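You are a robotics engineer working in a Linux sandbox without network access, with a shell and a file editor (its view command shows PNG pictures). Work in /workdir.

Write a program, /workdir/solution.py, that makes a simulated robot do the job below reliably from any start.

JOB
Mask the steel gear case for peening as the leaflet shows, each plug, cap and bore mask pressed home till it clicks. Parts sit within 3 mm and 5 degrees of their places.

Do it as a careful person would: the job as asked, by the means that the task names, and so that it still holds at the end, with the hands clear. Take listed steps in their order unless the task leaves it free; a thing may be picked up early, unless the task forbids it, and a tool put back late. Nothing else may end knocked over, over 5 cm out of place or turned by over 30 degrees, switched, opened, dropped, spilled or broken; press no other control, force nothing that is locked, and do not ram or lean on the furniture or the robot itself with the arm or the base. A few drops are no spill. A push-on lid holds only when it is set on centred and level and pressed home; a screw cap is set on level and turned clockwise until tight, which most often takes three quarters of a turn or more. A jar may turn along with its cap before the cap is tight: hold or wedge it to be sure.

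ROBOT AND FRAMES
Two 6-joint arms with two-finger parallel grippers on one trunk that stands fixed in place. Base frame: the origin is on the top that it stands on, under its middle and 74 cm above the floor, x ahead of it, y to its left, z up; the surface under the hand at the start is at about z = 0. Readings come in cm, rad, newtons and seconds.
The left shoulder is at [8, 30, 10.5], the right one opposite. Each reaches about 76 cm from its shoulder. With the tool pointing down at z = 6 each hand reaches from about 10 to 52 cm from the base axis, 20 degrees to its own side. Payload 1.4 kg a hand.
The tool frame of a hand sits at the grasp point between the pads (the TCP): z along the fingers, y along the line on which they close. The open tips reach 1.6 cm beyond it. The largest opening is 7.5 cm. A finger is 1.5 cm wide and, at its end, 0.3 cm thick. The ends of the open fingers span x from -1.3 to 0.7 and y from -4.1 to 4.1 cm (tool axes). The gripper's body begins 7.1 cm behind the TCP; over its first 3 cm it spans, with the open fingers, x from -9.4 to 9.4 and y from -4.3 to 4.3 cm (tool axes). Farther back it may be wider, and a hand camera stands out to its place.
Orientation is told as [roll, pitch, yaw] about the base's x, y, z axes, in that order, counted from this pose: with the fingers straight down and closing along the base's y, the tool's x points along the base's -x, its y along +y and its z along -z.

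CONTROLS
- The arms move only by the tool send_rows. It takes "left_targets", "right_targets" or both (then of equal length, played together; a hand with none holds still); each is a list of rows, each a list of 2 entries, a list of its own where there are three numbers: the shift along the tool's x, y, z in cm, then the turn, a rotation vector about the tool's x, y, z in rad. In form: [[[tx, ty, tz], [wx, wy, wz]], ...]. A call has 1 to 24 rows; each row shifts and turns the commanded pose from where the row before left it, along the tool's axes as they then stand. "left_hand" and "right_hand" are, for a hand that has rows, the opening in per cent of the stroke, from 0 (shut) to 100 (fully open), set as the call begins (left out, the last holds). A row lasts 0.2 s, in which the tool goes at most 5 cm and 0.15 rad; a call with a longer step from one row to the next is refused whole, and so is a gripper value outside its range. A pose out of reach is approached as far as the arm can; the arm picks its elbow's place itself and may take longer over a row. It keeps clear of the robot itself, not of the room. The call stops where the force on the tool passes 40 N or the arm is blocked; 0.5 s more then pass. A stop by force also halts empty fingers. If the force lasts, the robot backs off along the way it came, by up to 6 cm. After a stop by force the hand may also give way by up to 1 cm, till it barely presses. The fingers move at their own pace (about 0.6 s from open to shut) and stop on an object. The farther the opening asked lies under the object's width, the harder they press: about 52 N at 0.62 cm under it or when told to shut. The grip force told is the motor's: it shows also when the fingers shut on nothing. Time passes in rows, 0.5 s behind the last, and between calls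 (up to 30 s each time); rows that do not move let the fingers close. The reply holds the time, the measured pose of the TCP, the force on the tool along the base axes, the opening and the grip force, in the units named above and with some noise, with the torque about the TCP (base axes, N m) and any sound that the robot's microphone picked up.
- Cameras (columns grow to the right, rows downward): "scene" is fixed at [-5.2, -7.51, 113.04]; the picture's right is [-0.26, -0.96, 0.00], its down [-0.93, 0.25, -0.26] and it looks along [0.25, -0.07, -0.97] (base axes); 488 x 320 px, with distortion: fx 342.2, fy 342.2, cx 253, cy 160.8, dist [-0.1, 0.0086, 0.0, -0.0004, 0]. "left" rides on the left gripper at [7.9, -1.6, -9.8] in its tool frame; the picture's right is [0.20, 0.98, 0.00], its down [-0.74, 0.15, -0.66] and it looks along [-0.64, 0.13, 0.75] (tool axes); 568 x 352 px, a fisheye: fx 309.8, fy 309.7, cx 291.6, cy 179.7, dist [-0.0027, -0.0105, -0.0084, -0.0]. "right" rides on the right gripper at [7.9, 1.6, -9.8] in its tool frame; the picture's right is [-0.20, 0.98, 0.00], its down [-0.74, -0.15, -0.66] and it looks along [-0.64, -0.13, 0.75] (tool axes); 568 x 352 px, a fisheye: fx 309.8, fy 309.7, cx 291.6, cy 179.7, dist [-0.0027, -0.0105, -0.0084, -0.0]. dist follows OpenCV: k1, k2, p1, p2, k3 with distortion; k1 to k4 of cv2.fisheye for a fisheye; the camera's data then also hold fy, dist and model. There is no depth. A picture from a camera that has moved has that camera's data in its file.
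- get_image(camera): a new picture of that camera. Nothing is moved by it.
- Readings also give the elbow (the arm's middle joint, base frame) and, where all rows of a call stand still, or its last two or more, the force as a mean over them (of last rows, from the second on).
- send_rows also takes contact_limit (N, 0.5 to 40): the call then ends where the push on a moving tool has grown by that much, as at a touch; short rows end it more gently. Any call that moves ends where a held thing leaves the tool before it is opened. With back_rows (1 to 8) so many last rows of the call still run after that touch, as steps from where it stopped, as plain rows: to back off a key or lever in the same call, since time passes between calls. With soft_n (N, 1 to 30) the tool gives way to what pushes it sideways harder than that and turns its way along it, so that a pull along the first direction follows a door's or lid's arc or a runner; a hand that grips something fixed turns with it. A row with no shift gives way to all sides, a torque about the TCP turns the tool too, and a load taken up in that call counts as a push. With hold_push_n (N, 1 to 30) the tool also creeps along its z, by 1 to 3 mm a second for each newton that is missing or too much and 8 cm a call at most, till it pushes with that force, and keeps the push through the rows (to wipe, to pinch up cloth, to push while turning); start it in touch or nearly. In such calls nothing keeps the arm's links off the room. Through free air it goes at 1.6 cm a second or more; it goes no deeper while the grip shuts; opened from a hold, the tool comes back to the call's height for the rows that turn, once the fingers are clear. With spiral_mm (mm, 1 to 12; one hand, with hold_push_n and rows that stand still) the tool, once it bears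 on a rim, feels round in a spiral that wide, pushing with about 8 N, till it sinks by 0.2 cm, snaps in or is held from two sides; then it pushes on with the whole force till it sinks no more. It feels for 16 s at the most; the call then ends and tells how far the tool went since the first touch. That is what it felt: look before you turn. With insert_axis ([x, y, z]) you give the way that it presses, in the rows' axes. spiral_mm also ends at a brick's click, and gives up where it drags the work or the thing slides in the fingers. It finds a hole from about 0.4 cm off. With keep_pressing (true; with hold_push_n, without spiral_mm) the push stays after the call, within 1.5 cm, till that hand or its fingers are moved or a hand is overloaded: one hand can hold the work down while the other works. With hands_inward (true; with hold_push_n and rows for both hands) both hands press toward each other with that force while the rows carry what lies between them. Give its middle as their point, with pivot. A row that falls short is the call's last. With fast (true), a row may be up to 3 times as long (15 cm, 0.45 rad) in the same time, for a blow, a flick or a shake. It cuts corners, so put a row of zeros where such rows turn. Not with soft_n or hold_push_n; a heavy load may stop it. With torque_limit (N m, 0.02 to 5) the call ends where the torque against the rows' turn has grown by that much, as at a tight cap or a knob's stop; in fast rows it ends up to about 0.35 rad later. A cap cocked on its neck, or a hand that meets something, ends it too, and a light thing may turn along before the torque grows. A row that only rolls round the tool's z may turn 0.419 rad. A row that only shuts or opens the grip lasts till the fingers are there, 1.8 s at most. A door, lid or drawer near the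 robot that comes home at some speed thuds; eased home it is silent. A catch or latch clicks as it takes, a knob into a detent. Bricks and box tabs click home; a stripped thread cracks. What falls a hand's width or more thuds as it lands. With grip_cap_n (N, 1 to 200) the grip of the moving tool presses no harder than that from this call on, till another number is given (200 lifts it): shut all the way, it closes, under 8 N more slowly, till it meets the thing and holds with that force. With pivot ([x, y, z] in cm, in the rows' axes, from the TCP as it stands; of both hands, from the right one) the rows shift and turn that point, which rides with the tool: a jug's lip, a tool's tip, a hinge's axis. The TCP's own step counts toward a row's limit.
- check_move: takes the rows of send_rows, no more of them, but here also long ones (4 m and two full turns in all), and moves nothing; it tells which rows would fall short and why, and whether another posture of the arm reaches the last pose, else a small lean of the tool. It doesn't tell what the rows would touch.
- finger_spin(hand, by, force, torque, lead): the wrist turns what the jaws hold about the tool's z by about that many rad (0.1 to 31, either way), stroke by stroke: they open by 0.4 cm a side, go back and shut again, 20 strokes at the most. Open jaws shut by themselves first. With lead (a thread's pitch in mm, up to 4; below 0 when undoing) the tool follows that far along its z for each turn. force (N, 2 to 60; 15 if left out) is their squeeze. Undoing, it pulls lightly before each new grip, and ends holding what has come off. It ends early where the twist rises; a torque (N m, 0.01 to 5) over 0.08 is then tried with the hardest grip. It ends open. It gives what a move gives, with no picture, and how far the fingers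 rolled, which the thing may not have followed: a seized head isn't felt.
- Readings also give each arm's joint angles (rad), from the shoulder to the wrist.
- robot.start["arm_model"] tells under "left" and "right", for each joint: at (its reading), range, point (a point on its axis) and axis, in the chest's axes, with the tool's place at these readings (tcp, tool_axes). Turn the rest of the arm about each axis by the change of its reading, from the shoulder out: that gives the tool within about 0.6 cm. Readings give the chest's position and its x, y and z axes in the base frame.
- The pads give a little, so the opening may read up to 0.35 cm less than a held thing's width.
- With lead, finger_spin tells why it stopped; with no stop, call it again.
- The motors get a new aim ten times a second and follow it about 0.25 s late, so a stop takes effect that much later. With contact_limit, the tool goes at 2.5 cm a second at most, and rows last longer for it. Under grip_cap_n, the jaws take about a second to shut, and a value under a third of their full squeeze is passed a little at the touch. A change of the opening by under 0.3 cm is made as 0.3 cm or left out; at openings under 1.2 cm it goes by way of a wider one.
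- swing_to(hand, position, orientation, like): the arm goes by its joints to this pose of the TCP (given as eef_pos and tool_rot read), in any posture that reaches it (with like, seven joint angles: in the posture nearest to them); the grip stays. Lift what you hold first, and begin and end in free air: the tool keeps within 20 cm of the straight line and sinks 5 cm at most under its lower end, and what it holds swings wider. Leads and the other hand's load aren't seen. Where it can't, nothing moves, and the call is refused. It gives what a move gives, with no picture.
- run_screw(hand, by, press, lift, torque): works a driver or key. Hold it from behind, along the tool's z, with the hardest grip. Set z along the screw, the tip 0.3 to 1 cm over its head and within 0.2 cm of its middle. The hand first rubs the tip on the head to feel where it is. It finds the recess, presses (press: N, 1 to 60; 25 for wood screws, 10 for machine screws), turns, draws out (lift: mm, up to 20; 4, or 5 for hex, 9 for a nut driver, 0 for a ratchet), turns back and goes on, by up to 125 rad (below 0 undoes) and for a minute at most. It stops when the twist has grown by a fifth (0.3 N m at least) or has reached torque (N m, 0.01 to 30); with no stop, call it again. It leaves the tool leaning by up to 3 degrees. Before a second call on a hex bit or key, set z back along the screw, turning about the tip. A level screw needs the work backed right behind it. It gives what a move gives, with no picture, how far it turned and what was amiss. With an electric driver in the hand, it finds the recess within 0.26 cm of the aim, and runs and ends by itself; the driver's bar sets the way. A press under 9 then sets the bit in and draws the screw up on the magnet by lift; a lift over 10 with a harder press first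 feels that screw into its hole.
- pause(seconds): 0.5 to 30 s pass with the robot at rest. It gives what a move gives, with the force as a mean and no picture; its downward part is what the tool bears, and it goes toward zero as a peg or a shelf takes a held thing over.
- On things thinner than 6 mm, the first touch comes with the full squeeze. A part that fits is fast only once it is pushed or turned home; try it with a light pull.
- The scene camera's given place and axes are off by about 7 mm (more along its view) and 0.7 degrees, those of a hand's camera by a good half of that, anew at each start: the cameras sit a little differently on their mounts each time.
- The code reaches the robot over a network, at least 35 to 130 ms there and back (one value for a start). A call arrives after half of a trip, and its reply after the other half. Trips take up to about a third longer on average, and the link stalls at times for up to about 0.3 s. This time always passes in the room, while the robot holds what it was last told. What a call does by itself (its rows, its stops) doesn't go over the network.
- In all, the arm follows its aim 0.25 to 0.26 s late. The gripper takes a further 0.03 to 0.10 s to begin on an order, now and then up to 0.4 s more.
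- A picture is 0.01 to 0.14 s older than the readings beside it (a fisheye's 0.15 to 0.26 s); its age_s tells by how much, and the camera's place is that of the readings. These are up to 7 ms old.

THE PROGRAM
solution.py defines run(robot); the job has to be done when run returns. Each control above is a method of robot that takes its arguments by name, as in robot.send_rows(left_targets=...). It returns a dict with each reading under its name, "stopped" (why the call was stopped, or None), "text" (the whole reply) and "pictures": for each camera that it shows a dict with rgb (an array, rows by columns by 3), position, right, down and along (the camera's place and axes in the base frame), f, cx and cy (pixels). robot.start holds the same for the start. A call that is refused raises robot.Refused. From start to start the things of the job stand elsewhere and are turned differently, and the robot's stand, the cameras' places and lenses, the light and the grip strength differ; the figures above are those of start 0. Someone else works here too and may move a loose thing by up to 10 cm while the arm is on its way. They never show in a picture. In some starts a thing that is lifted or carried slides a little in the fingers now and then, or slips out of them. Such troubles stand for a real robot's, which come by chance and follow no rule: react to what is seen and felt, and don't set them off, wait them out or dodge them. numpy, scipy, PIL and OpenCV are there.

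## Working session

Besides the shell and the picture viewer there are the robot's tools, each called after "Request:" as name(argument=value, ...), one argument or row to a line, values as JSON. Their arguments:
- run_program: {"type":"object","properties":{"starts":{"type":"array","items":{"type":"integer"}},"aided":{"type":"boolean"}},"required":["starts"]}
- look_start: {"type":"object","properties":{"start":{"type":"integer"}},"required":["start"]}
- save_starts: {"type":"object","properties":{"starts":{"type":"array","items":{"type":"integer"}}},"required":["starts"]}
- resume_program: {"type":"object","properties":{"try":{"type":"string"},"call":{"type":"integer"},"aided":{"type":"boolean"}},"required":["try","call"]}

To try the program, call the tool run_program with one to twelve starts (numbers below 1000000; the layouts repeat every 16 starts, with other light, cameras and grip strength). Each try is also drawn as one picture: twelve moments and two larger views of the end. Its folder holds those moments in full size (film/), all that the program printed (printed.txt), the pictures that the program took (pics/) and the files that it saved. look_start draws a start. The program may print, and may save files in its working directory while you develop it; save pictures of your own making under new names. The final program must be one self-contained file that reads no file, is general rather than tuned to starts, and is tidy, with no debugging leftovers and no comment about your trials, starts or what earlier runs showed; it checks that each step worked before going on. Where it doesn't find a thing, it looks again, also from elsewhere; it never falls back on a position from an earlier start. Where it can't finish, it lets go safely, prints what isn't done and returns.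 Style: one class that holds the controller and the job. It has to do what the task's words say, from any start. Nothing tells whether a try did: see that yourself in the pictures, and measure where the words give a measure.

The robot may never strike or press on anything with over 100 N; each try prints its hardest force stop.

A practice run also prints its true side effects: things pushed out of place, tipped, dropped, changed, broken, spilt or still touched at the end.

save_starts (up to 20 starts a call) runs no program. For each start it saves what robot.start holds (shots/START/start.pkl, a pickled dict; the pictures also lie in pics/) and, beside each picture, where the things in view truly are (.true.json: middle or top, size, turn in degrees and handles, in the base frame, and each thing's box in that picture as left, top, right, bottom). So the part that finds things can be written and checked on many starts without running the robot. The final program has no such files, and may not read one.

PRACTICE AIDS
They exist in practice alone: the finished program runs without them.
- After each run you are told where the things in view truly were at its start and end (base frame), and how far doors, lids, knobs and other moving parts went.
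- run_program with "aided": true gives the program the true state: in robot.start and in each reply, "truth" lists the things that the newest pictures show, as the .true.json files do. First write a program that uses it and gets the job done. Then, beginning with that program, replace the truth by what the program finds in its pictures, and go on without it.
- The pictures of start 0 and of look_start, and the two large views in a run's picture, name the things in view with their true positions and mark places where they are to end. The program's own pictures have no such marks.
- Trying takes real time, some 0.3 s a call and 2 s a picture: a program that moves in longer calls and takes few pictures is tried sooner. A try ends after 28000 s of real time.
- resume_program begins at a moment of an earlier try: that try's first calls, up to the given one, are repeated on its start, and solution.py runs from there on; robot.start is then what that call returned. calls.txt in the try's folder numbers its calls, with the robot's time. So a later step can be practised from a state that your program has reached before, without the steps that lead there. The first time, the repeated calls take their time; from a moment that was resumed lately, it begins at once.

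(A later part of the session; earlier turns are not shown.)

```bash
cd /workdir; sed -n 1,400p src/e_job.py
```

```text
# ---------------------------------------------------------------- the controller and the job

STILL = [[0.0, 0.0, 0.0], [0.0, 0.0, 0.0]]
PARKED = np.array([0.7, -0.35, 2.1, 1.3, 0.0, 0.0])
STANDOFF = 3.5
# Farther out the arm is less exact, and a part is first brought nearer in a grip that forgives more.
EASY_REACH = 44
# The foot is aimed from so far over its seat, and then sent so far into it, which the soft arm turns into a light push.
HOVER, DIP = 0.8, 1.6
# The parts are of rubber, and keep their shape only in a light grip.
LIGHT_GRIP, FULL_GRIP = 12, 200
# Where to aim beside a seat's middle, try after try: along and across the way that the camera looks.
SEARCH = [(0, 0), (0, 0), (0, 0), (0.1, 0), (-0.1, 0), (0, 0.09), (0, -0.09)]
# A dying wobble frees a joint of its friction, and leaves it at its aim.
WOBBLE = 3 * np.sin(np.arange(1, 17) * np.pi / 2) * np.linspace(15 / 16, 0, 16)
SHOULDER, PITCH, SWAY = np.eye(6)[[1, 3, 4]]
# Three circles of the wrist, which help a part over the rim of its seat.
ROCKING = (np.tile(ring(7), (3, 1))[:, :2] @ [0.035 * PITCH, 0.05 * SWAY]) * np.sin(np.linspace(0.15, np.pi, 21))[:, None]
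ERROR_SPREAD = np.array([0.035] * 6 + [0.02] * 4 + [0.5] * 3 + [0.008] * 3)


def rows_through(tools):
    return [[step[:3].tolist(), step[3:].tolist()] for step in step_between(tools[:-1], tools[1:])]


def ranked(scores, most=40):
    """The indices of the best scores, best first, without those that are ruled out."""
    return [index for index in np.argsort(-scores)[:most] if scores[index] > -np.inf]


class Masker:
    """Finds the case and the parts, turns each part upright and presses it home.

    A step that does not work raises RuntimeError; the job then puts down what it holds and tries again.
    """

    def __init__(self, robot):
        self.robot = robot
        self.now = robot.start
        self.random = np.random.default_rng(0)
        self.lens = {hand: make_view(robot.start["pictures"][hand]) for hand in SIDE}
        self.told_mount = {hand: np.linalg.inv(self.read_pose(hand)) @ self.lens[hand].told for hand in SIDE}
        self.errors = {hand: np.zeros(16) for hand in SIDE}
        self.slack = {hand: np.zeros(6) for hand in SIDE}
        self.held = {hand: None for hand in SIDE}
        self.finger_fits = {}
        self.case_fits = []
        self.case = self.case_from_above = None
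        self.filled = set()
        self.parts = []
        self.bare = np.zeros(GRID.shape[:2], bool)
        self.meetings = {}
        self.clicks = 0
        self.map_bench()

    # ------------------------------------------------------------ readings

    def read_pose(self, hand):
        axes = Rotation.from_euler("xyz", self.now[hand + "_tool_rot"]).as_matrix() @ DOWN
        return pose(self.now[hand + "_eef_pos"], axes)

    def joints(self, hand):
        return joints_for(SIDE[hand], self.read_pose(hand))

    def gap(self, hand):
        return self.now[hand + "_finger_gap"]

    def tool_at(self, hand, joints, errors=None):
        """Where the tool truly is at these readings of the joints."""
        errors = self.errors[hand] if errors is None else errors
        return arm_shape(SIDE[hand], joints + joint_error(SIDE[hand], joints, errors))[0]

    def tool(self, hand):
        return self.tool_at(hand, self.joints(hand))

    def joints_to(self, hand, tool):
        """The readings of the joints at which the tool truly has this pose."""
        true = joints = joints_for(SIDE[hand], tool)
        for _ in range(2):
            joints = true - joint_error(SIDE[hand], joints, self.errors[hand])
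        return joints

    def room(self, hand, tools):
        """How far the arm is from a joint's stop or the post between the arms; below zero where it is out of reach."""
        true = joints_for(SIDE[hand], tools)
        joints = true - self.errors[hand][:6]
        _, shoulder, _, wrist = arm_shape(SIDE[hand], true)
        post = np.min([np.linalg.norm((shoulder + share * (wrist - shoulder))[..., :2], axis=-1)
                       for share in (0.6, 0.8, 1.0)], 0)
        return np.min([(joints - JOINT_LOW).min(-1), (JOINT_HIGH - joints).min(-1), true[..., 2] - JOINT_LOW[2],
                       (post - 6.5) / 20], 0)

    @staticmethod
    def from_body(hand, tools):
        """How far the hand at these poses stays from the axes of its shoulder and of the post."""
        points = carry(tools, hand_points(3)[-50:])
        return np.minimum(reach(hand, points), 2 + np.linalg.norm(points[..., :2], axis=-1)).min(-1)

    def allowed(self, hand, tool):
        """Whether the robot, which keeps clear of its own body, lets a hand take this pose."""
        if self.from_body(hand, tool) > 12:
            return True
        way = arm_shape(SIDE[hand], np.linspace(self.joints(hand), self.joints_to(hand, tool), 4))[0]
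        return "no clear posture" not in self.robot.check_move(**{hand + "_targets": rows_through(way)})["text"]

    def mount(self, hand, errors=None):
        return self.told_mount[hand] @ nudge((self.errors[hand] if errors is None else errors)[10:])

    # ------------------------------------------------------------ free space

    def map_bench(self):
        """Takes all that was never seen to be bare wood as standing there: low, or rising away from the robot."""
        taken = ~self.bare
        if self.case is not None:
            taken &= ~self.on_case(GRID, 1.0)
        taken = cv2.morphologyEx(taken.astype(np.uint8), cv2.MORPH_OPEN, np.ones((9, 9), np.uint8))
        far = cv2.morphologyEx(taken * (GRID[..., 0] > 42), cv2.MORPH_CLOSE, np.ones((25, 25), np.uint8))
        far = cv2.morphologyEx(far, cv2.MORPH_OPEN, np.ones((33, 33), np.uint8))
        self.low = 1.6 * grown(taken, 1)
        self.tall = np.minimum(1.5 * CELL * np.cumsum(grown(far, 4), axis=0), 28)
        raise_disc(self.tall, np.zeros(3), 4.8, 100)
        for side in SIDE.values():
            raise_disc(self.tall, np.array([6.0, 30.0 * side, 0]), 4.5, 14)

    def on_case(self, points, margin):
        return (np.abs((points - self.case[:3, 3]) @ self.case[:3, :2]) < np.array(PLATE[:2]) + margin).all(-1)

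    def heights(self, without=None, low=True):
        """How high things stand on each cell of the bench."""
        heights = np.maximum(self.tall, self.low * low)
        if self.case is None:
            return np.maximum(heights, 6)
        heights = np.maximum(heights, PLATE[2] * self.on_case(GRID, 0.1))
        for index, (kind, _, _) in enumerate(SEATS):
            seat, part = seat_place(self.case, index), PARTS[kind]
            raise_disc(heights, seat[:3, 3], BOSSES[kind][0] + 0.1, BOSS_TOP)
            top = seat[2, 3] + part.length if index in self.filled else BOSSES[kind][2]
            raise_disc(heights, seat[:3, 3], part.head + 0.2, top)
        for other in self.parts:
            if other is not without and low:
                part = PARTS[other.kind]
                raise_disc(heights, other.spot, max(part.radius, 1.3), other.spot[2] + 0.8)
                if part.lying is None:
                    raise_disc(heights, other.spot, 1.5, part.length)
        return heights

    @staticmethod
    def clearance(heights, tools, points):
        """How far the lowest of these points of the hand stays above what stands under it."""
        points = carry(tools, points)
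        return (points[..., 2] - heights[cells(points)]).min(-1)

    def load_points(self, hand):
        held = self.held[hand]
        points = hand_points(self.gap(hand))
        return points if held is None else np.vstack([points, carry(held.grip, part_points(held.kind))])

    def apart(self, hand, tools):
        """The distance between this hand at these poses and the other hand where it is."""
        other = carry(self.tool(OTHER[hand]), self.load_points(OTHER[hand]))
        return cKDTree(other).query(carry(tools, self.load_points(hand)))[0].min(-1)

    # ------------------------------------------------------------ moving

    def call(self, control, **arguments):
        """Runs a control of the robot, and takes note of what clicks home, pops out or slips from a hand."""
        self.now = getattr(self.robot, control)(**arguments)
        heard = str(self.now.get("heard"))
        self.clicks += "snap" in heard or "click" in heard
        if "pop" in heard and self.filled:
            tips = np.array([along(self.tool(hand), TIP) for hand in SIDE])
            self.unseat(min(range(len(SEATS)),
                            key=lambda seat: np.linalg.norm(tips - seat_place(self.case, seat)[:3, 3], axis=1).min()))
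        for hand, held in self.held.items():
            if held and self.gap(hand) < 0.25:
                self.held[hand] = None
                self.parts.append(loose_part(held.kind, self.tool(hand)[:3, 3] * [1, 1, 0] + UP * 0.8, 0.5))
                raise RuntimeError(f"the {NAMES[held.kind]} slipped out of the {hand} hand")
        return self.now

    def unseat(self, seat):
        """Takes the part of a seat as lying loose in it."""
        if seat in self.filled:
            self.filled.remove(seat)
            kind, place = SEATS[seat][0], shifted(seat_place(self.case, seat), UP * 0.15)
            self.parts.append(loose_part(kind, middle(place, kind), 1.5, place))

    def jog(self, hand, changes, **options):
        """Changes the aims of an arm's joints, row by row; returns why it was stopped, if it was."""
        aims = arm_shape(SIDE[hand], self.joints(hand) + self.slack[hand] + np.vstack([np.zeros(6), changes]))[0]
        rows = rows_through(aims)
        for first in range(0, len(rows), 24):
            stopped = self.call("send_rows", **{hand + "_targets": rows[first:first + 24]}, **options)["stopped"]
            if stopped:
                self.slack[hand] = np.zeros(6)
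                return stopped
        return None

    def follow(self, hand, path, **options):
        """Runs the arm through joint readings that lie close together, leading each joint by its friction."""
        start = self.joints(hand)
        aims = path + JOINT_FRICTION * np.clip((path[-1] - np.vstack([start, path])[-2]) / 0.0015, -1, 1)
        stopped = self.jog(hand, aims - start - self.slack[hand], **options)
        if not stopped:
            self.note_slack(hand, start, aims[-1])
        return stopped

    def note_slack(self, hand, start, aim):
        """Keeps track of how far each joint's aim lies ahead of it within its friction."""
        moved = self.joints(hand) - start
        within = np.clip(aim - self.joints(hand), -JOINT_FRICTION, JOINT_FRICTION)
        self.slack[hand] = np.where(np.abs(moved) > 0.002, np.sign(moved) * JOINT_FRICTION, within)

    def glide(self, hand, goal, pace=1.5, **options):
        """Moves the tool in a straight line, by about pace cm a row; returns why it was stopped, if it was."""
        start = self.tool(hand)
        step = step_between(start, goal)
        count = int(max(np.linalg.norm(step[:3]) / pace, np.linalg.norm(step[3:]) / 0.09)) + 1
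        shares = np.arange(1, count + 1)[:, None] / count
        return self.follow(hand, self.joints_to(hand, start @ nudge(shares * step)), **options)

    def settle(self, hand, goal, point, within, tries=3):
        """Moves up to a pose and corrects till a point that rides with the tool is within so much of its place."""
        for _ in range(tries):
            miss = (carry(self.tool(hand), [point]) - carry(goal, [point]))[0] @ goal[:3, :3]
            if np.linalg.norm(miss / within) < 1:
                return
            if self.glide(hand, goal):
                raise RuntimeError(f"the {hand} hand met something")

    def withdraw(self, hand, goal):
        """Moves away from the work, also where the first move only takes a push off or is cut short."""
        for _ in range(3):
            if np.linalg.norm(self.tool(hand)[:3, 3] - goal[:3, 3]) > 1:
                self.glide(hand, goal)

    def ease(self, hand):
        """Takes the push off a hand, by aiming the arm at where it is."""
        self.swing(hand, self.joints(hand))

    def swing(self, hand, joints):
        start, goal = self.joints(hand), arm_shape(SIDE[hand], joints)[0]
        try:
            stopped = self.call("swing_to", hand=hand, position=goal[:3, 3].tolist(),
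                                orientation=Rotation.from_matrix(goal[:3, :3] @ DOWN).as_euler("xyz").tolist())["stopped"]
            self.note_slack(hand, start, joints)
        except self.robot.Refused:
            count = int(np.abs(joints - start).sum() / 0.1) + 1
            stopped = self.follow(hand, np.linspace(start, joints, count + 1)[1:])
        if stopped or np.linalg.norm(self.read_pose(hand)[:3, 3] - goal[:3, 3]) > 2.5:
            raise RuntimeError(f"the {hand} arm did not get through: {stopped}")

    def travel(self, hand, goal, alone=True):
        """Takes the tool to a pose by the first route that keeps clear of the bench and of the other hand."""
        if alone:
            self.park(OTHER[hand])
        start, end = self.joints(hand), self.joints_to(hand, goal)
        routes = [[]] + [route for lift in np.outer((0.2, 0.45), [0, -1, 0, 0, 0, 0])
                         for route in ([start + lift], [end + lift], [start + lift, end + lift])]
        tucked = [np.r_[joints[0], PARKED[1:5], joints[5]] for joints in (start, end)]
        routes += [tucked[:1], tucked[1:], tucked]
        detours = self.random.normal((start + end) / 2 - 0.3 * SHOULDER, [0.3, 0.3, 0.3, 0.3, 0.3, 0.8], (40, 6))
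        routes += [[joints] for joints in np.clip(detours, JOINT_LOW + 0.1, JOINT_HIGH - 0.1)]
        heights, points, best = self.heights(), self.load_points(hand), (-np.inf,)
        for route in routes:
            stops = [start] + route + [end]
            path = np.vstack([np.linspace(*leg, 30) for leg in zip(stops, stops[1:])])
            if np.abs(joints_for(SIDE[hand], arm_shape(SIDE[hand], path)[0]) - path).max() > 0.01:
                continue  # The wrist would pass over the shoulder.
            tools, spare = self.tool_at(hand, path), np.inf
            for space, wanted in ((self.clearance(heights, tools, points), 2.5), (self.apart(hand, tools), 5.0)):
                way = np.linalg.norm(tools[:, None, :3, 3] - tools[[0, -1], :3, 3], axis=-1)
                spare = min(spare, (space - np.minimum(wanted, (space[[0, -1]] - 0.5 + 0.1 * way).min(1))).min())
            if spare > best[0]:
                best = (spare, stops)
            if spare >= 0:
                break
        if best[0] < -1.5:
            raise RuntimeError(f"no free way for the {hand} hand")
        for before, stop in zip(best[1], best[1][1:]):
            for joints in np.linspace(before, stop, int(abs(stop[0] - before[0]) / 1.5) + 2)[1:]:
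                self.swing(hand, joints)

    def park(self, hand):
        joints = PARKED * [SIDE[hand], 1, 1, 1, 1, 1]
        if np.abs(self.joints(hand) - joints).max() > 0.15:
            self.travel(hand, self.tool_at(hand, joints), alone=False)

    def set_gap(self, hand, gap):
        if abs(self.gap(hand) - gap) > 0.2:
            self.call("send_rows", **{hand + "_targets": [STILL], hand + "_hand": float(100 * gap / STROKE)})

    def squeeze(self, hand, force):
        self.call("send_rows", **{hand + "_targets": [STILL] * 4, hand + "_hand": 0}, grip_cap_n=force)

    def shut(self, hand, kind, place, use):
        """Grips a part that is in this pose, for one of the uses that grips() names."""
        self.squeeze(hand, LIGHT_GRIP)
        if self.gap(hand) < 0.25:
            raise RuntimeError(f"the {hand} hand shut on nothing")
        grip = centred(np.linalg.inv(self.tool(hand)) @ place, kind)
        self.held[hand] = SimpleNamespace(kind=kind, grip=grip, taken=grip, use=use, tries=0)

    def squash(self, hand):
        """The width of the held part between the fingers, as a share of its own."""
        held = self.held[hand]
        radius = PARTS[held.kind].head if held.use == "fit" else PARTS[held.kind].foot
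        return (self.gap(hand) + PAD_GIVE) / (2 * radius)

    def release(self, hand, least=0.0):
        self.held[hand] = None
        self.set_gap(hand, max(self.gap(hand) + 1.3, least))

    # ------------------------------------------------------------ looking

    def look(self, camera):
        self.call("pause", seconds=0.5)
        view = make_view(self.robot.get_image(camera=camera)["pictures"][camera])
        view.camera, view.readings = camera, {hand: (self.joints(hand), self.gap(hand)) for hand in SIDE}
        add_colours(view)
        return self.place_camera(view)

    def place_camera(self, view):
        """Gives a picture its camera's true pose, as far as known, and the pixels that the robot itself fills."""
        view.hands = [(self.tool_at(hand, joints), gap) for hand, (joints, gap) in view.readings.items()]
        view.pose, blocked = view.told, np.zeros(view.rgb.shape[:2], np.uint8)
        if view.camera in SIDE:
            joints, gap = view.readings[view.camera]
            view.tool = self.tool_at(view.camera, joints)
            view.pose = view.tool @ self.mount(view.camera)
            blocked = blocked_by_hand(view, view.tool, gap)
        view.blocked = grown(blocked, 2) > 0
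        return view

    def shows(self, hand, tools, points):
        """Which points of the bench a hand's camera shows from each of these poses, and from how far."""
        lens, cameras = self.lens[hand], tools @ self.mount(hand)
        lens.pose = self.mount(hand)
        free = grown(blocked_by_hand(lens, np.eye(4), self.gap(hand)), 8) == 0
        seen = carry(np.linalg.inv(cameras), points)
        spots = pixels(lens, seen)
        column, row = np.moveaxis(np.clip(spots, 0, np.array(free.shape[::-1]) - 1).astype(int), -1, 0)
        return inside(lens, spots, 14) & free[row, column], np.linalg.norm(seen, axis=-1)

    def lookouts(self, hand):
        """A fresh set of poses high over the bench that this arm reaches."""
        low, high = np.array([[-1.7, -0.7, 1.0, -0.6, -0.7, -1.8], [1.7, 0.7, 2.7, 1.4, 0.7, 1.8]])
        tools = self.tool_at(hand, self.random.uniform(low, high, (9000, 6)))
        x, y, z = tools[:, :3, 3].T
        tools = tools[(tools[:, 2, 2] < -0.5) & (z > 9) & (z < 28) & (x > 12) & (y * SIDE[hand] > -10) & (abs(y) < 58)]
        return tools[self.clearance(self.heights(), tools, hand_points(STROKE)) > 4][:700]

    def aim_at(self, hand, point, distance, chance):
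        """A pose from which the camera looks down on a point, clear of the fingers; None if there is none."""
        lens = self.lens[hand]
        lens.pose = self.mount(hand)
        sight = rays(lens, lens.centre * [1, 0.45])
        leans = turn(list(product((0, -0.3, 0.3), np.arange(-0.75, 0.76, 0.25), [0])))
        axes = (HEADINGS[:, None] @ DOWN @ leans).reshape(-1, 3, 3)
        tools = pose(point - axes @ (lens.pose[:3, 3] + distance * sight), axes)
        room = self.room(hand, tools)
        fine = (room > 0.05) & (self.clearance(self.heights(), tools, hand_points(self.gap(hand))) > 2.5)
        score = (np.minimum(room, 0.3) - 2 * (axes @ sight)[:, 2] + chance * self.random.random(len(tools))
                 - 0.02 * np.abs(joints_for(SIDE[hand], tools)[:, 3:] - [1.0, 0, 0]).sum(1)
                 + 0.05 * np.minimum(self.from_body(hand, tools), 10))
        return next((tool for tool in tools[ranked(np.where(fine, score, -np.inf))] if self.allowed(hand, tool)), None)

    # ------------------------------------------------------------ finding the case and the arms' errors

    def see_fingers(self, view):
        hand, slope = view.camera, {}

        def strength(spots, normals, reach):
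            slope.setdefault(reach, slopes(view, min(2.0, 0.5 + 0.15 * reach)))
            return (sample(slope[reach], spots) * normals).sum(-1) / 0.8

        edges = finger_edges(view.readings[hand][1])
        seen = np.linalg.inv(self.mount(hand))
        stiffness = adjoint(seen).T @ np.diag(ERROR_SPREAD[10:] ** -2.0) @ adjoint(seen)
        fit = fit_edges(view, seen, lambda _: edges, strength, (22, 14, 8, 5, 3, 2, 2), stiffness)
        if fit and fit.share > 0.6 and fit.hits > getattr(self.finger_fits.get(hand), "hits", 0):
            spread = np.linalg.inv(fit.firmness + 0.2 * stiffness) + np.diag([0.03] * 3 + [0.003] * 3) ** 2
            fit.weights = np.linalg.cholesky(np.linalg.inv(spread)).T
            self.finger_fits[hand] = fit
            self.reckon()

    def see_case(self, view, case=None):
        """Fits the case in a hand camera's picture; None if it is not about where it is thought to be."""
        covered = view.blocked.astype(np.uint8)
        for index in self.filled:
            silhouette(view, seat_place(self.case, index), PARTS[SEATS[index][0]].shape, covered)
        held = self.held[view.camera]
        if held is not None:
            silhouette(view, view.tool @ held.grip, PARTS[held.kind].shape, covered)
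        covered = grown(covered, 3)
        edges, strength = case_edges(self.filled), case_strength(view, covered)
        seen = np.linalg.inv(view.pose) @ (self.case if case is None else case)
        stiffness = np.diag(np.array([2.0] * 3 + [0.1] * 3) ** -2)
        for search in (False, True):
            start = search_case(view, seen, self.filled, covered) if search else seen
```

```bash
cd /workdir; sed -n 400,730p src/e_job.py
```

```text
            start = search_case(view, seen, self.filled, covered) if search else seen
            fit = fit_edges(view, start, lambda _: edges, strength, (7, 5, 4, 3, 2, 2), stiffness)
            if fit and fit.hits > 80 and fit.share > 0.55:
                return fit
        return None

    def learn(self, view, fit):
        """Adds a sight of the case to those from which the arms' errors are reckoned."""
        spread = adjoint(fit.seen) @ np.linalg.inv(fit.firmness) @ adjoint(fit.seen).T
        spread += np.diag([0.05] * 3 + [0.0025] * 3) ** 2
        self.case_fits.append(SimpleNamespace(
            hand=view.camera, joints=view.readings[view.camera][0], camera=np.linalg.inv(fit.seen),
            weights=np.linalg.cholesky(np.linalg.inv(spread)).T))
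        self.reckon()
        self.place_camera(view)

    def reckon(self):
        """Finds the joint errors, camera mounts and place of the case that best explain all sights so far."""
        start = np.eye(4) if self.case is None else self.case

        def case_at(values):
            return start @ pose([values[32], values[33], 0], turn(UP * values[34]))

        def misses(values):
            found = [values[32:] / [2.0, 2.0, 0.1]]
            for hand, errors in zip(SIDE, values[:32].reshape(2, 16)):
                found.append(errors / ERROR_SPREAD)
                mount, fingers = self.mount(hand, errors), self.finger_fits.get(hand)
                if fingers:
                    found.append(fingers.weights @ step_between(fingers.seen, np.linalg.inv(mount)))
                fits = [fit for fit in self.case_fits if fit.hand == hand]
                if fits:
                    joints, cameras, weights = (np.array([getattr(fit, name) for fit in fits])
                                                for name in ("joints", "camera", "weights"))
                    steps = step_between(case_at(values) @ cameras, self.tool_at(hand, joints, errors) @ mount)
                    found.append((weights @ steps[..., None]).ravel())
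            return np.concatenate(found)

        values = least_squares(misses, np.r_[self.errors["left"], self.errors["right"], 0, 0, 0], loss="soft_l1",
                               f_scale=2.0, x_scale=np.r_[ERROR_SPREAD, ERROR_SPREAD, 1, 1, 0.03], max_nfev=25).x
        self.errors = dict(zip(SIDE, values[:32].reshape(2, 16)))
        if self.case is not None:
            self.case = case_at(values)

    def case_views(self, hand):
        """Poses that show much of the case, each as unlike the ones before it as can be."""
        tools = self.lookouts(hand)
        shown, distance = self.shows(hand, tools, carry(self.case, case_edges()[0][::12]))
        slant = (tools @ self.mount(hand))[:, 2, 3] / distance.mean(1)
        worth = shown.mean(1) * ramp(slant, 0.4, 0.7) * ramp(distance.mean(1), 55, 25)
        joints, novelty = joints_for(SIDE[hand], tools) * [1.5, 2, 2, 1.5, 1.5, 0.6], np.full(len(tools), 2.5)
        while True:
            best = (worth * novelty).argmax()
            novelty = np.minimum(novelty, np.linalg.norm(joints - joints[best], axis=1))
            yield tools[best]

    def find_case(self):
        """Finds the case in the scene picture; returns the picture, and how the case has moved since the last one."""
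        for hand in SIDE:
            self.park(hand)
        view, before = self.look("scene"), self.case_from_above
        case = self.case_from_above = find_case_from_above(view, self.filled)[0]
        if before is None:
            self.case = case
            return view, None
        if case[:3, 0] @ before[:3, 0] < 0:
            case = self.case_from_above = case @ HALF_TURN
        moved = np.linalg.norm(step_between(before, case) / ([1.0] * 3 + [0.1] * 3)) > 1
        return view, case @ np.linalg.inv(before) if moved else None

    def move_case(self, case):
        """Takes the case to stand here now, and keeps what the earlier sights of it taught about the arms."""
        case = pose(case[:3, 3] * [1, 1, 0], axes_from(UP, case[:3, 0]))
        for fit in self.case_fits:
            fit.camera = np.linalg.inv(case) @ self.case @ fit.camera
        self.case = case

    def calibrate(self):
        """Looks at the case from several poses of each arm; returns the pictures."""
        for hand in SIDE:
            self.set_gap(hand, STROKE)
        self.case_fits, self.case_from_above = [], None
        views = [self.find_case()[0]]
        for hand in sorted(SIDE, key=lambda hand: -SIDE[hand] * self.case[1, 3]):
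            good = 0
            for _, tool in zip(range(12), self.case_views(hand)):
                self.travel(hand, tool)
                views.append(self.look(hand))
                self.see_fingers(views[-1])
                view = self.place_camera(views[-1])
                cases = [self.case] + [self.case @ HALF_TURN] * (not self.case_fits)
                fits = [(fit.hits, k, fit) for k, fit in enumerate(self.see_case(view, case) for case in cases) if fit]
                if fits:
                    self.case = cases[max(fits)[1]]
                    self.learn(view, max(fits)[2])
                    good += 1
                if good == 5:
                    break
            if good < 3 or hand not in self.finger_fits:
                raise RuntimeError(f"the {hand} camera could not make out the case and the fingers")
        return views

    # ------------------------------------------------------------ finding the parts

    def forget(self, part):
        self.parts = [other for other in self.parts if other is not part]

    def loose_blobs(self, view, kind):
        """The patches of a kind's colour that are not on a seated part and lie on the bench."""
        found = []
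        seats = [middle(seat_place(self.case, index), kind) for index in self.filled if SEATS[index][0] == kind]
        for blob in blobs(view, kind):
            sight = rays(view, blob.centre)
            seated = any(np.linalg.norm(np.cross(seat - view.pose[:3, 3], sight)) < 1.0 for seat in seats)
            near = min(reach(hand, blob.spot) for hand in SIDE) < 64
            steel = kind == "white" and self.on_case(on_level(view, blob.centre, np.array([PLATE[2], 4])), 0.5).any()
            if not seated and not steel and near and blob.spot[0] > 0 and sight[2] < -0.45:
                found.append(blob)
        return found

    def note_bench(self, view):
        if view.camera not in SIDE:
            return
        near = np.linalg.norm(GRID[..., :2] - view.pose[:2, 3], axis=-1) < 1.4 * view.pose[2, 3]
        clear = cv2.erode(((view.wood | view.coloured) & ~view.blocked).astype(np.float32), np.ones((3, 3)))
        for height in (0, 1.4):
            spots = project(view, GRID[near] + UP * height)
            self.bare[near] |= inside(view, spots) & (sample(clear, spots) > 0.5)

    def note_parts(self, view):
        for kind in ORDER:
            for blob in self.loose_blobs(view, kind):
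                around = (grown(blob.mask, 9) > grown(blob.mask, 4)) & ~view.blocked
                bench = (view.wood | (view.light < 0.38))[around].mean() if around.any() else 0
                worth = bench * np.exp(-np.log(blob.size) ** 2) * (1 if view.camera in SIDE else 0.4)
                if worth < 0.15 or self.tall[cells(blob.spot)] > 2.5:
                    continue
                known = [part for part in self.parts if part.kind == kind
                         and np.linalg.norm(part.spot - blob.spot) < 1.4 + PARTS[kind].radius]
                if not known:
                    self.parts.append(loose_part(kind, blob.spot, worth))
                elif worth > known[0].worth:
                    known[0].spot, known[0].worth = blob.spot, worth

    def sweep(self, views=()):
        """Looks the bench over with both hands' cameras, till all within reach has been seen."""
        points = GRID[::8, ::8].reshape(-1, 3)
        far = np.minimum(reach("left", points), reach("right", points))
        wanted = (far > 8) & (far < 60) & (points[:, 0] > 4) & (points[:, 0] < 58) & (abs(points[:, 1] + 15) < 65)
        points, views = points[wanted], [self.place_camera(view) for view in views]

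        def covers(hand, tools):
            shown, distance = self.shows(hand, tools, points)
            return shown & (distance < 48) & ((tools @ self.mount(hand))[:, 2, 3, None] > 0.62 * distance)

        unseen = np.ones(len(points))
        for view in views:
            self.note_bench(view)
            if view.camera in SIDE:
                unseen *= 1 - 0.8 * covers(view.camera, view.tool[None])[0]
        self.map_bench()
        for hand in SIDE:
            self.set_gap(hand, STROKE)
            tools = self.lookouts(hand)
            cover = covers(hand, tools)
            for _ in range(5):
                gain = cover @ (unseen * (points[:, 1] * SIDE[hand] > -6))
                if gain.max() < 20:
                    break
                self.travel(hand, tools[gain.argmax()])
                views.append(self.look(hand))
                self.note_bench(views[-1])
                unseen *= 1 - 0.9 * cover[gain.argmax()]
        self.map_bench()
        for view in views:
            self.note_parts(view)

    def floors_near(self, spot):
        """The heights of the surfaces on which a part that shows here may rest."""
        around = spot + np.vstack([ring(12) * radius for radius in (0.5, 1.5, 2.5)])
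        if self.on_case(around, 0).any():
            return (0.0, PLATE[2], BOSS_TOP + 0.1)
        return (0.0, 1.6) if self.low[cells(around)].any() else (0.0,)

    def make_out(self, view, part):
        """Finds the pose of a loose part in a close picture; False if nothing like it shows near its place."""
        kind, fits = part.kind, []
        if part.place is not None:
            fit = track_part(view, kind, part.place, (0.4, 0.15, 0.15), 12)
            if fit and fit.share > 0.8:
                fits.append((fit.share, fit))
        near = sorted(self.loose_blobs(view, kind), key=lambda blob: np.linalg.norm(blob.spot - part.spot))
        if not fits and near and np.linalg.norm(near[0].spot - part.spot) < 12:
            for guess in resting_guesses(view, kind, near[0], self.floors_near(near[0].spot))[:4]:
                fit = track_part(view, kind, guess.place, (0.4, 0.15, 0.12), 6)
                if fit and fit.share > 0.5 and guess.match > 0.4:
                    fits.append((fit.share + guess.match - 0.08 * guess.odd, fit))
        if not fits:
            return False
        place = max(fits, key=lambda fit: fit[0])[1].place
        if PARTS[kind].is_cap:
            part.heading = part.heading + place[:3, 2] * cap_evidence(view, kind, place)
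            if part.heading @ place[:3, 2] + place[2, 2] < 0:
                place = flipped(place, kind)
        rise = min(np.array(self.floors_near(middle(place, kind))) - underside(place, kind), key=abs)
        if abs(rise) < 0.55:
            place = slid(view, place, middle(place, kind), rise)
        part.place = getattr(track_part(view, kind, place, (0.4, 0.1, 0.1), 0), "place", place)
        part.spot, part.worth = middle(part.place, kind), 1.0
        self.parts = [other for other in self.parts if other is part or other.kind != kind
                      or np.linalg.norm(other.spot - part.spot) > 1.4 + PARTS[kind].radius]
        return True

    def examine(self, part):
        """Takes a close look at a part, with the hand that will likely pick it up."""
        far = {hand: reach(hand, part.spot) for hand in SIDE}
        fitters = self.fitters(part.kind)
        pickers = fitters if PARTS[part.kind].lying is None else [OTHER[hand] for hand in fitters]
        hands = sorted(SIDE, key=lambda hand: far[hand] - 100 * (hand in pickers and far[hand] < EASY_REACH))
        looks = 0
        for hand, distance in product(hands, (19, 24, 30)):
            tool = self.aim_at(hand, part.spot, distance, 0.5 * (looks + part.fails))
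            if tool is None:
                continue
            self.travel(hand, tool)
            view = self.look(hand)
            self.note_bench(view)
            if self.make_out(view, part):
                return self.map_bench()
            looks += 1
            if looks > (part.worth > 0.45):
                break
        self.forget(part)
        raise RuntimeError(f"no {NAMES[part.kind]} where one seemed to be")

    def next_part(self, kind):
        """The part to take next; if none is known, the bench is searched again."""
        def known():
            return [part for part in self.parts if part.kind == kind]

        if not known():
            for hand in SIDE:
                self.park(hand)
            self.note_parts(self.look("scene"))
        if not known():
            self.sweep()
        if not known():
            raise RuntimeError(f"no {NAMES[kind]} in sight")
        return max(known(), key=lambda part: part.worth + (part.place is not None) - 0.7 * part.fails)

    # ------------------------------------------------------------ handling a part

    def open_seats(self, kind):
        return [index for index, seat in enumerate(SEATS) if seat[0] == kind and index not in self.filled]

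    def seat_poses(self, hand, kind, grip):
        """For each open seat and heading: the seat, the tool's pose with the part home, and the joints' room."""
        seats = np.repeat(self.open_seats(kind), len(HEADINGS))
        tools = np.vstack([seat_place(self.case, index) @ pose(axes=HEADINGS) @ np.linalg.inv(grip)
                           for index in self.open_seats(kind)])
        above = shifted(tools, UP * (way_in(kind) + STANDOFF))
        return seats, tools, np.minimum(self.room(hand, tools), self.room(hand, above))

    def fitters(self, kind):
        """The hands that reach an open seat of this kind; those that do so with ease, if there are any."""
        room = {hand: self.seat_poses(hand, kind, head_hold(kind, PARTS[kind].take))[2].max() for hand in SIDE}
        return [hand for hand in SIDE if room[hand] >= min(0.15, max(room.values()))]

    def useful(self, hand, use, fitters):
        return (use == "fit" and hand in fitters) or (use == "pass" and OTHER[hand] in fitters)

    def plan_pick(self, part):
        """The best grip for a part that is free, in reach and allowed; one that leads to its seat, if there is one."""
        fitters, ways = self.fitters(part.kind), [way for way in grips(part.kind, part.place) if len(way.tools)]
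        for careful in (True, False):
            heights, plans, scores = self.heights(part, careful), [], []
            heights -= np.clip(heights[cells(part.spot)] - underside(part.place, part.kind), 0, 0.6)
            for hand, way in product(SIDE, ways):
                above, useful = backed(way.tools, STANDOFF), self.useful(hand, way.use, fitters)
                room = np.minimum(self.room(hand, way.tools), self.room(hand, above))
                points = hand_points(way.gap)
                space = np.min([self.clearance(heights, backed(way.tools, by), points) for by in (0, 1.5)], 0)
                change = np.linalg.norm(step_between(self.tool(hand), above) / ([3.0] * 3 + [0.5] * 3), axis=1)
                easy = part.fails < 2 if way.use == "fit" else not part.fails and reach(hand, part.spot) < EASY_REACH
                score = (2 * np.minimum(room, 0.2) - way.cost - 0.1 * np.minimum(change, 1.5)
                         + 0.1 * np.minimum(self.from_body(hand, way.tools), 8) + useful * (1.0 if easy else -0.4)
                         + 0.2 * min(part.fails, 3) * self.random.random(len(room)))
                scores.append(np.where((room > 0.04) & (space >= 0), score, -np.inf))
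                plans += [SimpleNamespace(hand=hand, tool=tool, gap=way.gap, use=way.use if useful else "move")
                          for tool in way.tools]
            for index in ranked(np.concatenate(scores), 150):
                plan = plans[index]
                if all(self.allowed(plan.hand, backed(plan.tool, by)) for by in (-0.3, STANDOFF)):
                    return plan
        raise RuntimeError(f"no way to take a {NAMES[part.kind]}")

    def pick(self, part):
        """Lifts a part, after a last look from just above it."""
        plan = self.plan_pick(part)
        for _ in range(4):
            hand, above = plan.hand, backed(plan.tool, STANDOFF)
            self.set_gap(hand, plan.gap)
            self.travel(hand, above)
            if not self.make_out(self.look(hand), part):
                raise RuntimeError(f"lost sight of a {NAMES[part.kind]}")
            plan = self.plan_pick(part)
            change = step_between(above, backed(plan.tool, STANDOFF))
            if plan.hand == hand and np.linalg.norm(change[:3]) < 1.6 and np.linalg.norm(change[3:]) < 0.35:
                break
        else:
            raise RuntimeError(f"a {NAMES[part.kind]} shows differently in each picture")
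        place, part.place, part.heading = part.place, None, part.heading / 4
        goal = shifted(plan.tool, -UP * 0.2 * (plan.use == "move"))
        self.set_gap(hand, plan.gap)
        self.glide(hand, backed(goal, 1.6))
        if not self.glide(hand, goal, contact_limit=15) and plan.use != "move":
            self.settle(hand, goal, UP * TIP, np.array([0.12, 0.2, 0.25]), 2)
        if np.linalg.norm((along(self.tool(hand), TIP) - along(plan.tool, TIP)) / [0.6, 0.6, 0.5]) > 1:
            raise RuntimeError(f"the fingers do not get down to a {NAMES[part.kind]}")
        self.shut(hand, part.kind, place, plan.use)
        self.forget(part)
        self.withdraw(hand, shifted(backed(self.tool(hand), 1.5), UP * 2.5))

    def fetch(self, kind):
        """Finds a part of this kind and picks it up."""
        part = self.next_part(kind)
        try:
            if part.place is None:
                self.examine(part)
            self.pick(part)
        except RuntimeError:
```

```bash
cd /workdir; sed -n 730,1064p src/e_job.py
```

```text
        except RuntimeError:
            part.fails, part.place = part.fails + 1, None
            raise

    def plan_rest(self, hand, gap):
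        """A free spot for the held part, with it so turned that it can be taken as its seat needs; the tool's pose."""
        held, heights = self.held[hand], self.heights()
        kind, fitters = held.kind, self.fitters(held.kind)
        free = cv2.distanceTransform((heights == 0).astype(np.uint8), cv2.DIST_L2, 5) * CELL - PARTS[kind].radius
        spots = GRID[::8, ::8][(free[::8, ::8] > 1.8) & (GRID[::8, ::8, 0] > 12)]
        spots = spots[(abs(spots[:, 1]) < 45) & (spots[:, 0] < 46)]
        turns = pose(spots[:, None], HEADINGS[::2]).reshape(-1, 4, 4)
        for rest in rests(held.grip, kind):
            tools = turns @ rest @ np.linalg.inv(held.grip)
            room = np.minimum(self.room(hand, tools), self.room(hand, shifted(tools, UP * STANDOFF)))
            fine = (room > 0.04) & (self.from_body(hand, tools) > 9)
            fine[fine] = self.clearance(heights, backed(tools[fine], 0.4), hand_points(gap)) > 0
            if not fine.any():
                continue
            places, onward = turns[fine], np.full(fine.sum(), -1.0)
            for picker, way in product(SIDE, grips(kind, rest)):
                if self.useful(picker, way.use, fitters) and len(way.tools):
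                    far = reach(picker, places[:, :3, 3])
                    easy = np.minimum(EASY_REACH - 3 - far, far - 19) / 10
                    for tool in backed(way.tools[way.cost <= way.cost.min()][::6], STANDOFF):
                        onward = np.maximum(onward, np.minimum(self.room(picker, places @ tool), easy))
            score = (np.minimum(room[fine], 0.15) + np.minimum(onward, 0.3)
                     + 0.04 * np.minimum(free[cells(places[:, :3, 3])], 6)
                     + 0.1 * max(held.tries - 1, 0) * self.random.random(len(places)))
            return tools[fine][score.argmax()]
        raise RuntimeError(f"no free spot for a {NAMES[kind]}")

    def put_down(self, hand):
        """Sets the held part on the bench."""
        held = self.held[hand]
        part = PARTS[held.kind]
        gap = max(self.gap(hand) + 1.3, 0 if part.lying is None else 2 * part.radius + 1.2)
        tool = self.plan_rest(hand, gap)
        self.travel(hand, shifted(tool, UP * STANDOFF))
        self.glide(hand, shifted(tool, UP * 0.8))
        self.glide(hand, shifted(tool, -UP * 0.15), contact_limit=8)
        self.release(hand, gap)
        place = tool @ held.grip
        self.parts.append(loose_part(held.kind, middle(place, held.kind), 1.0, place))
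        self.withdraw(hand, backed(self.tool(hand), STANDOFF))

    def see_held(self, view, hand):
        """Finds in the hand's own picture how the part lies in its fingers: as it was taken, unless it has slid."""
        held, squash = self.held[hand], min(self.squash(hand), 1)
        best = track_part(view, held.kind, view.tool @ held.taken, (0.25, 0.03, 0.02), 12, squash)
        needed = best.share + 0.12 if best else 0
        for tilt in (0, -0.3, 0.3) if needed < 0.97 else ():
            tilted = pose(UP * TIP, turn([0, tilt, 0])) @ pose(-UP * TIP) @ held.taken
            fit = track_part(view, held.kind, view.tool @ tilted, (0.5, 0.15, 0.2), 22, squash)
            if fit and fit.share > needed:
                best, needed = fit, fit.share + 0.03
        if not best or best.share < 0.5:
            raise RuntimeError(f"the {NAMES[held.kind]} does not lie in the fingers as it should")
        held.grip = np.linalg.inv(view.tool) @ best.place
        if needed < best.share + 0.1:
            held.taken = held.grip

    def plan_pass(self, giver):
        """The giver's pose for a pass, and which of the two crossed poses the taker has."""
        held, taker = self.held[giver], OTHER[giver]
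        if giver not in self.meetings:
            spots = np.array(list(product((17, 21, 25, 30, 35), (-12, -6, 0, 6, 12), (7, 10, 13))), float)
            leans = turn(list(product(np.arange(-1.2, 1.21, 0.3), np.arange(-1.2, 1.21, 0.3), [0])))
            self.meetings[giver] = pose(spots[:, None], (HEADINGS[::2, None] @ DOWN @ leans).reshape(-1, 3, 3))
            self.meetings[giver] = self.meetings[giver][self.room(giver, self.meetings[giver]) > 0.25]
        tools = self.meetings[giver]
        takers = taker_poses(tools @ held.grip, tools, held.kind, PARTS[held.kind].take)
        room = np.minimum(np.minimum(self.room(taker, takers), self.room(taker, backed(takers, 9))),
                          self.room(giver, tools))
        wrists = carry(takers, [[-4.4, 0, -26]])[..., 0, :2], carry(tools, [[-4.4, 0, -20]])[..., 0, :2]
        post = np.minimum(*(np.linalg.norm(wrist, axis=-1) for wrist in wrists))
        score = (np.minimum(room, 0.45) - 0.015 * tools[:, 2, 3] - 0.15 * self.on_case(tools[:, :3, 3], 4)
                 - np.maximum(17 - post, 0))
        heights = self.heights()
        for crossing, index in zip(*np.unravel_index(np.argsort(-score, axis=None)[:3000], score.shape)):
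            poses = np.array([tools[index], takers[crossing, index], backed(takers[crossing, index], 9)])
            if room[crossing, index] > 0.1 and self.clearance(heights, poses, hand_points(3)).min() > 2.5:
                return tools[index], crossing
        raise RuntimeError("no place for the hands to meet")

    def pass_on(self, giver):
        """Passes a part that is held by its foot to the other hand, which takes it by the head."""
        taker, held = OTHER[giver], self.held[giver]
        kind, part = held.kind, PARTS[held.kind]
        self.travel(giver, self.plan_pass(giver)[0])
        view = self.look(giver)
        self.see_held(view, giver)
        tool, crossing = self.plan_pass(giver)
        if np.linalg.norm(step_between(self.tool(giver), tool) / ([2.0] * 3 + [0.2] * 3)) > 1:
            crossing = int(np.argmax(self.room(taker, taker_poses(view.tool @ held.grip, view.tool, kind, part.take))))
        gap = 2 * part.head + 1.0
        for take in np.arange(part.take * (1 if held.tries == 1 else 0.8), 0.5, -0.1):
            fingers = carry(taker_poses(held.grip, np.eye(4), kind, take)[crossing], np.vstack(finger_points(gap)))
            if not (fingers[:, 0] < EDGE + 0.22)[fingers[:, 2] < TIP + 0.2].any():
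                break
        else:
            raise RuntimeError(f"too little of the {NAMES[kind]} stands out of the fingers")
        place = self.tool(giver) @ held.grip
        goal = taker_poses(place, self.tool(giver), kind, take)[crossing]
        self.set_gap(taker, gap)
        self.travel(taker, backed(goal, 9), alone=False)
        self.glide(taker, backed(goal, 2.2), pace=2.5)
        view = self.look(taker)
        squash = min(self.squash(giver), 1)
        fit = track_part(view, kind, self.tool(giver) @ held.grip, (0.5, 0.25, 0.02), 22, squash)
        if not fit or fit.share < 0.5:
            raise RuntimeError(f"the {taker} camera does not make out the {NAMES[kind]} in the other hand")
        if part.is_cap and cap_evidence(view, kind, fit.place, squash) < -1:
            held.grip, held.use = flipped(held.grip, kind), "move"
            raise RuntimeError(f"the {NAMES[kind]} is held the wrong way round")
        goal = taker_poses(fit.place, self.tool(giver), kind, take)[crossing]
        self.settle(taker, goal, UP * TIP, np.array([0.12, 0.15, 0.15]))
        self.shut(taker, kind, fit.place, "fit")
        if self.squash(taker) > 1.15:
            self.release(taker)
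            raise RuntimeError(f"the {taker} hand does not hold the {NAMES[kind]} by its head")
        self.release(giver)
        self.withdraw(giver, self.tool(giver) @ pose([-3.5, 0, -2.5]))
        self.park(giver)

    # ------------------------------------------------------------ fitting a part

    def go_over_seat(self, hand):
        """Chooses a seat for the held part and takes it there, high enough to clear all that is on the case."""
        held = self.held[hand]
        seats, tools, room = self.seat_poses(hand, held.kind, held.grip)
        shown = self.shows(hand, shifted(tools, UP * 2), carry(self.case, case_edges()[0][::12]))[0].mean(1)
        others = self.seat_poses(OTHER[hand], held.kind, held.grip)[2].reshape(-1, len(HEADINGS)).max(1)
        score = (2 * np.minimum(room, 0.25) + np.minimum(shown, 0.5) - 0.3 * (others > 0.15).repeat(len(HEADINGS))
                 + 0.3 * (held.tries - 1) * self.random.random(len(tools))
                 - 5 * (room < 0.03) - 5 * (self.clearance(self.heights(), tools, hand_points(3)[-50:]) < 0.5))
        best = score.argmax()
        self.travel(hand, shifted(tools[best], UP * (6.5 - carry(tools[best], [held.grip[:3, 3]])[0, 2])))
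        return seats[best]

    def see_mouth(self, hand, seat, learn=False):
        """Finds the case and the held part in one picture; returns the part's pose as it first meets its seat."""
        view = self.look(hand)
        fit = self.see_case(view)
        if not fit:
            self.back_off()
            moved = self.find_case()[1]
            if moved is not None:
                self.move_case(moved @ self.case)
            raise RuntimeError("the case is not where it was")
        if np.linalg.norm((view.pose @ fit.seen - self.case)[:2, 3]) > 1.2:
            self.move_case(view.pose @ fit.seen)
        if learn:
            self.learn(view, fit)
        self.see_held(view, hand)
        mouth = shifted(seat_place(view.pose @ fit.seen, seat), UP * way_in(SEATS[seat][0]))
        return pose(mouth[:3, 3], axes_from(mouth[:3, 2], (view.tool @ self.held[hand].grip)[:3, 0]))

    def foot(self, hand):
        """Where the held part's foot is, and how it moves with each joint."""
        tools = self.tool_at(hand, self.joints(hand) + 1e-3 * np.vstack([np.zeros(6), np.eye(6)]))
        feet = (tools @ self.held[hand].grip)[:, :3, 3]
        return feet[0], (feet[1:] - feet[0]).T / 1e-3

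    def off_aim(self, hand, point):
        """The turns of the wrist after which the shoulder alone lowers the foot onto a point, and their way in cm."""
        foot, rates = self.foot(hand)
        turns = np.r_[0, 0, 0, np.linalg.solve(rates[:, [1, 3, 4]], point - foot)[1:], 0]
        return turns, np.linalg.norm(rates @ turns)

    def trim(self, hand, point):
        """Aims the foot by the wrist alone, as the other joints stick and have play."""
        wrist = PITCH + SWAY
        for _ in range(4):
            turns, way = self.off_aim(hand, point)
            if way < 0.04:
                return
            rise = np.minimum(np.arange(1, len(WOBBLE) + 1) / 3, 1)
            self.jog(hand, wrist * (np.outer(rise, turns - self.slack[hand]) + np.outer(WOBBLE, JOINT_FRICTION)))
            self.slack[hand] = self.slack[hand] * (1 - wrist)

    def lower(self, hand, by):
        """Lowers or lifts the foot by the shoulder alone, which keeps it on one arc."""
        lead = SHOULDER * (np.sign(by) * JOINT_FRICTION - self.slack[hand])
        change = lead - SHOULDER * by / self.foot(hand)[1][2, 1]
        if not self.jog(hand, np.linspace(0, change, 4 + int(5 * abs(by)))[1:]):
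            self.slack[hand] = self.slack[hand] + lead

    def line_up(self, hand, seat, mouth, aside):
        """Brings the held part upright and just over its seat, till a picture shows it there; returns the mouth."""
        for attempt in range(5):
            held, tool = self.held[hand], self.tool(hand)
            across = unit(tool[:3, 1] * [1, 1, 0])
            goal = shifted(mouth, aside[0] * np.cross(UP, across) + aside[1] * across)
            left, way = step_between(goal, tool @ held.grip), self.off_aim(hand, goal[:3, 3])[1]
            if abs(left[2] - HOVER) > 0.5 or np.linalg.norm(left[3:]) > 0.07 or way > 0.5:
                joints = self.joints_to(hand, goal @ np.linalg.inv(held.grip))
                above = self.tool_at(hand, joints + SHOULDER * HOVER / self.foot(hand)[1][2, 1])
                if np.linalg.norm(left[:2]) > 1:
                    self.glide(hand, shifted(above, UP * max(left[2] - HOVER, 0)))
                self.glide(hand, above, pace=0.5)
            elif attempt and way < 0.055:
                break
            self.trim(hand, goal[:3, 3])
            mouth = self.see_mouth(hand, seat)
        return mouth

    def depth(self, hand, mouth):
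        return mouth[2, 3] - self.foot(hand)[0][2]

    def dip(self, hand, mouth):
        """Lowers the part with a light push, and rocks it if it stays on the rim; True if it seems to be in."""
        self.lower(hand, DIP - self.depth(hand, mouth))
        if self.depth(hand, mouth) < 0.2 + 0.45 * way_in(self.held[hand].kind):
            self.jog(hand, ROCKING)
        return self.depth(hand, mouth) > 0.5

    def press(self, hand):
        """Grips hard and pushes along the part's axis, harder and harder, till it clicks; False if it does not."""
        clicks, axis = self.clicks, -self.held[hand].grip[:3, 2]
        self.squeeze(hand, FULL_GRIP)
        if self.squash(hand) < 0.75:
            return False  # A cap that gives so much is not on its pin.
        pushes = [dict(hold_push_n=force, insert_axis=axis.tolist(), **{hand + "_targets": [STILL] * rows})
                  for force, rows in ((20, 5), (30, 5), (30, 10))]
        pushes += [{hand + "_targets": [[(0.25 * axis).tolist(), STILL[1]]] * 2}] * 4
        for push in pushes:
            if self.clicks > clicks or self.call("send_rows", **push)["stopped"]:
                break
        return self.clicks > clicks

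    def feel_grip(self, hand, seat):
        """With the foot on the rim of its seat, the rim's height tells how far from the camera the part is held."""
        held, view = self.held[hand], self.look(hand)
        fit = self.see_case(view)
        if fit:
            self.see_held(view, hand)
            rim = seat_place(view.pose @ fit.seen, seat)[2, 3] + way_in(held.kind) - 0.05
            place = view.tool @ held.grip
            place = slid(view, place, place[:3, 3], np.clip(rim - place[2, 3], -0.5, 0.5))
            held.grip = held.taken = np.linalg.inv(view.tool) @ place

    def seated(self, hand, seat):
        """Whether a part shows on this seat, from where the hand is or else from another side."""
        kind, place = SEATS[seat][0], seat_place(self.case, seat)
        for again in (False, True):
            tool = self.aim_at(hand, middle(place, kind), 19, 0) if again else None
            if tool is not None:
                self.travel(hand, tool)
            fit = track_part(self.look(hand), kind, place, (0.4, 0.15, 0.03), 10)
            if fit and fit.share > 0.45:
                return True
        return False

    def fit(self, hand):
        """Takes the held part to an open seat and presses it home."""
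        kind, seat = self.held[hand].kind, self.go_over_seat(hand)
        mouth, clicks = self.see_mouth(hand, seat, learn=True), self.clicks
        for aside in SEARCH:
            mouth = self.line_up(hand, seat, mouth, aside)
            entered = self.dip(hand, mouth)
            if self.clicks > clicks or (entered and self.press(hand)):
                break
            if not entered or self.squash(hand) < 0.75:
                self.feel_grip(hand, seat)
            self.ease(hand)
            self.lower(hand, -HOVER - self.depth(hand, mouth))
            self.squeeze(hand, LIGHT_GRIP)
        else:
            raise RuntimeError(f"the {NAMES[kind]} does not go into its seat")
        self.filled.add(seat)
        self.ease(hand)
        self.release(hand)
        self.withdraw(hand, shifted(self.tool(hand), UP * STANDOFF))
        if not self.seated(hand, seat):
            self.unseat(seat)
            raise RuntimeError(f"the {NAMES[kind]} did not stay in its seat")

    # ------------------------------------------------------------ the job

    def missing(self):
        return [kind for kind in ORDER for _ in self.open_seats(kind)]

    def advance(self):
        """Takes the next step: fits, passes on or puts down the part that a hand holds, or else picks one up."""
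        for hand, held in self.held.items():
            if held:
                held.tries += 1
                steps = {"fit": self.fit, "pass": self.pass_on, "move": self.put_down}
                return steps[held.use if held.tries <= 2 else "move"](hand)
        return self.fetch(self.missing()[0])

    def back_off(self):
        """Takes a hand that is close to the other one or to the work a little way off, an empty one first."""
        for hand in sorted(SIDE, key=lambda hand: self.held[hand] is not None):
            tool = self.tool(hand)
            if self.apart(hand, tool) < 5:
                self.withdraw(hand, backed(tool, STANDOFF))
            elif self.clearance(self.heights(), tool, self.load_points(hand)) < 2:
                self.withdraw(hand, shifted(backed(tool, 1), UP * 2.5))

    def attempt(self, step, *arguments, then_back_off=True):
        """Runs a step; if it does not work, says why, backs off and returns False."""
        try:
            step(*arguments)
            return True
        except (RuntimeError, self.robot.Refused) as trouble:
            print(f"Trouble: {trouble}.")
        if then_back_off:
            self.attempt(self.back_off, then_back_off=False)
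        return False

    def prepare(self):
        """Learns where the case and the parts are, and how far the arms are from their readings."""
        views = self.calibrate()
        if self.find_case()[1] is not None:
            raise RuntimeError("the case has moved")
        self.sweep(views)

    def run(self):
        ready = any(self.attempt(self.prepare) for _ in range(3))
        steps, most = 0, 0
        while ready and self.missing() and steps < 30:
            self.attempt(self.advance)
            steps, most = (0, len(self.filled)) if len(self.filled) > most else (steps + 1, most)
        for hand, _ in product(SIDE, range(2)):
            if self.held[hand]:
                self.attempt(self.put_down, hand)
            self.attempt(self.park, hand)
        missing = ", ".join(NAMES[kind] for kind in self.missing())
        print(f"Not fitted: {missing}." if missing else "The case is masked.")


def run(robot):
    Masker(robot).run()
```

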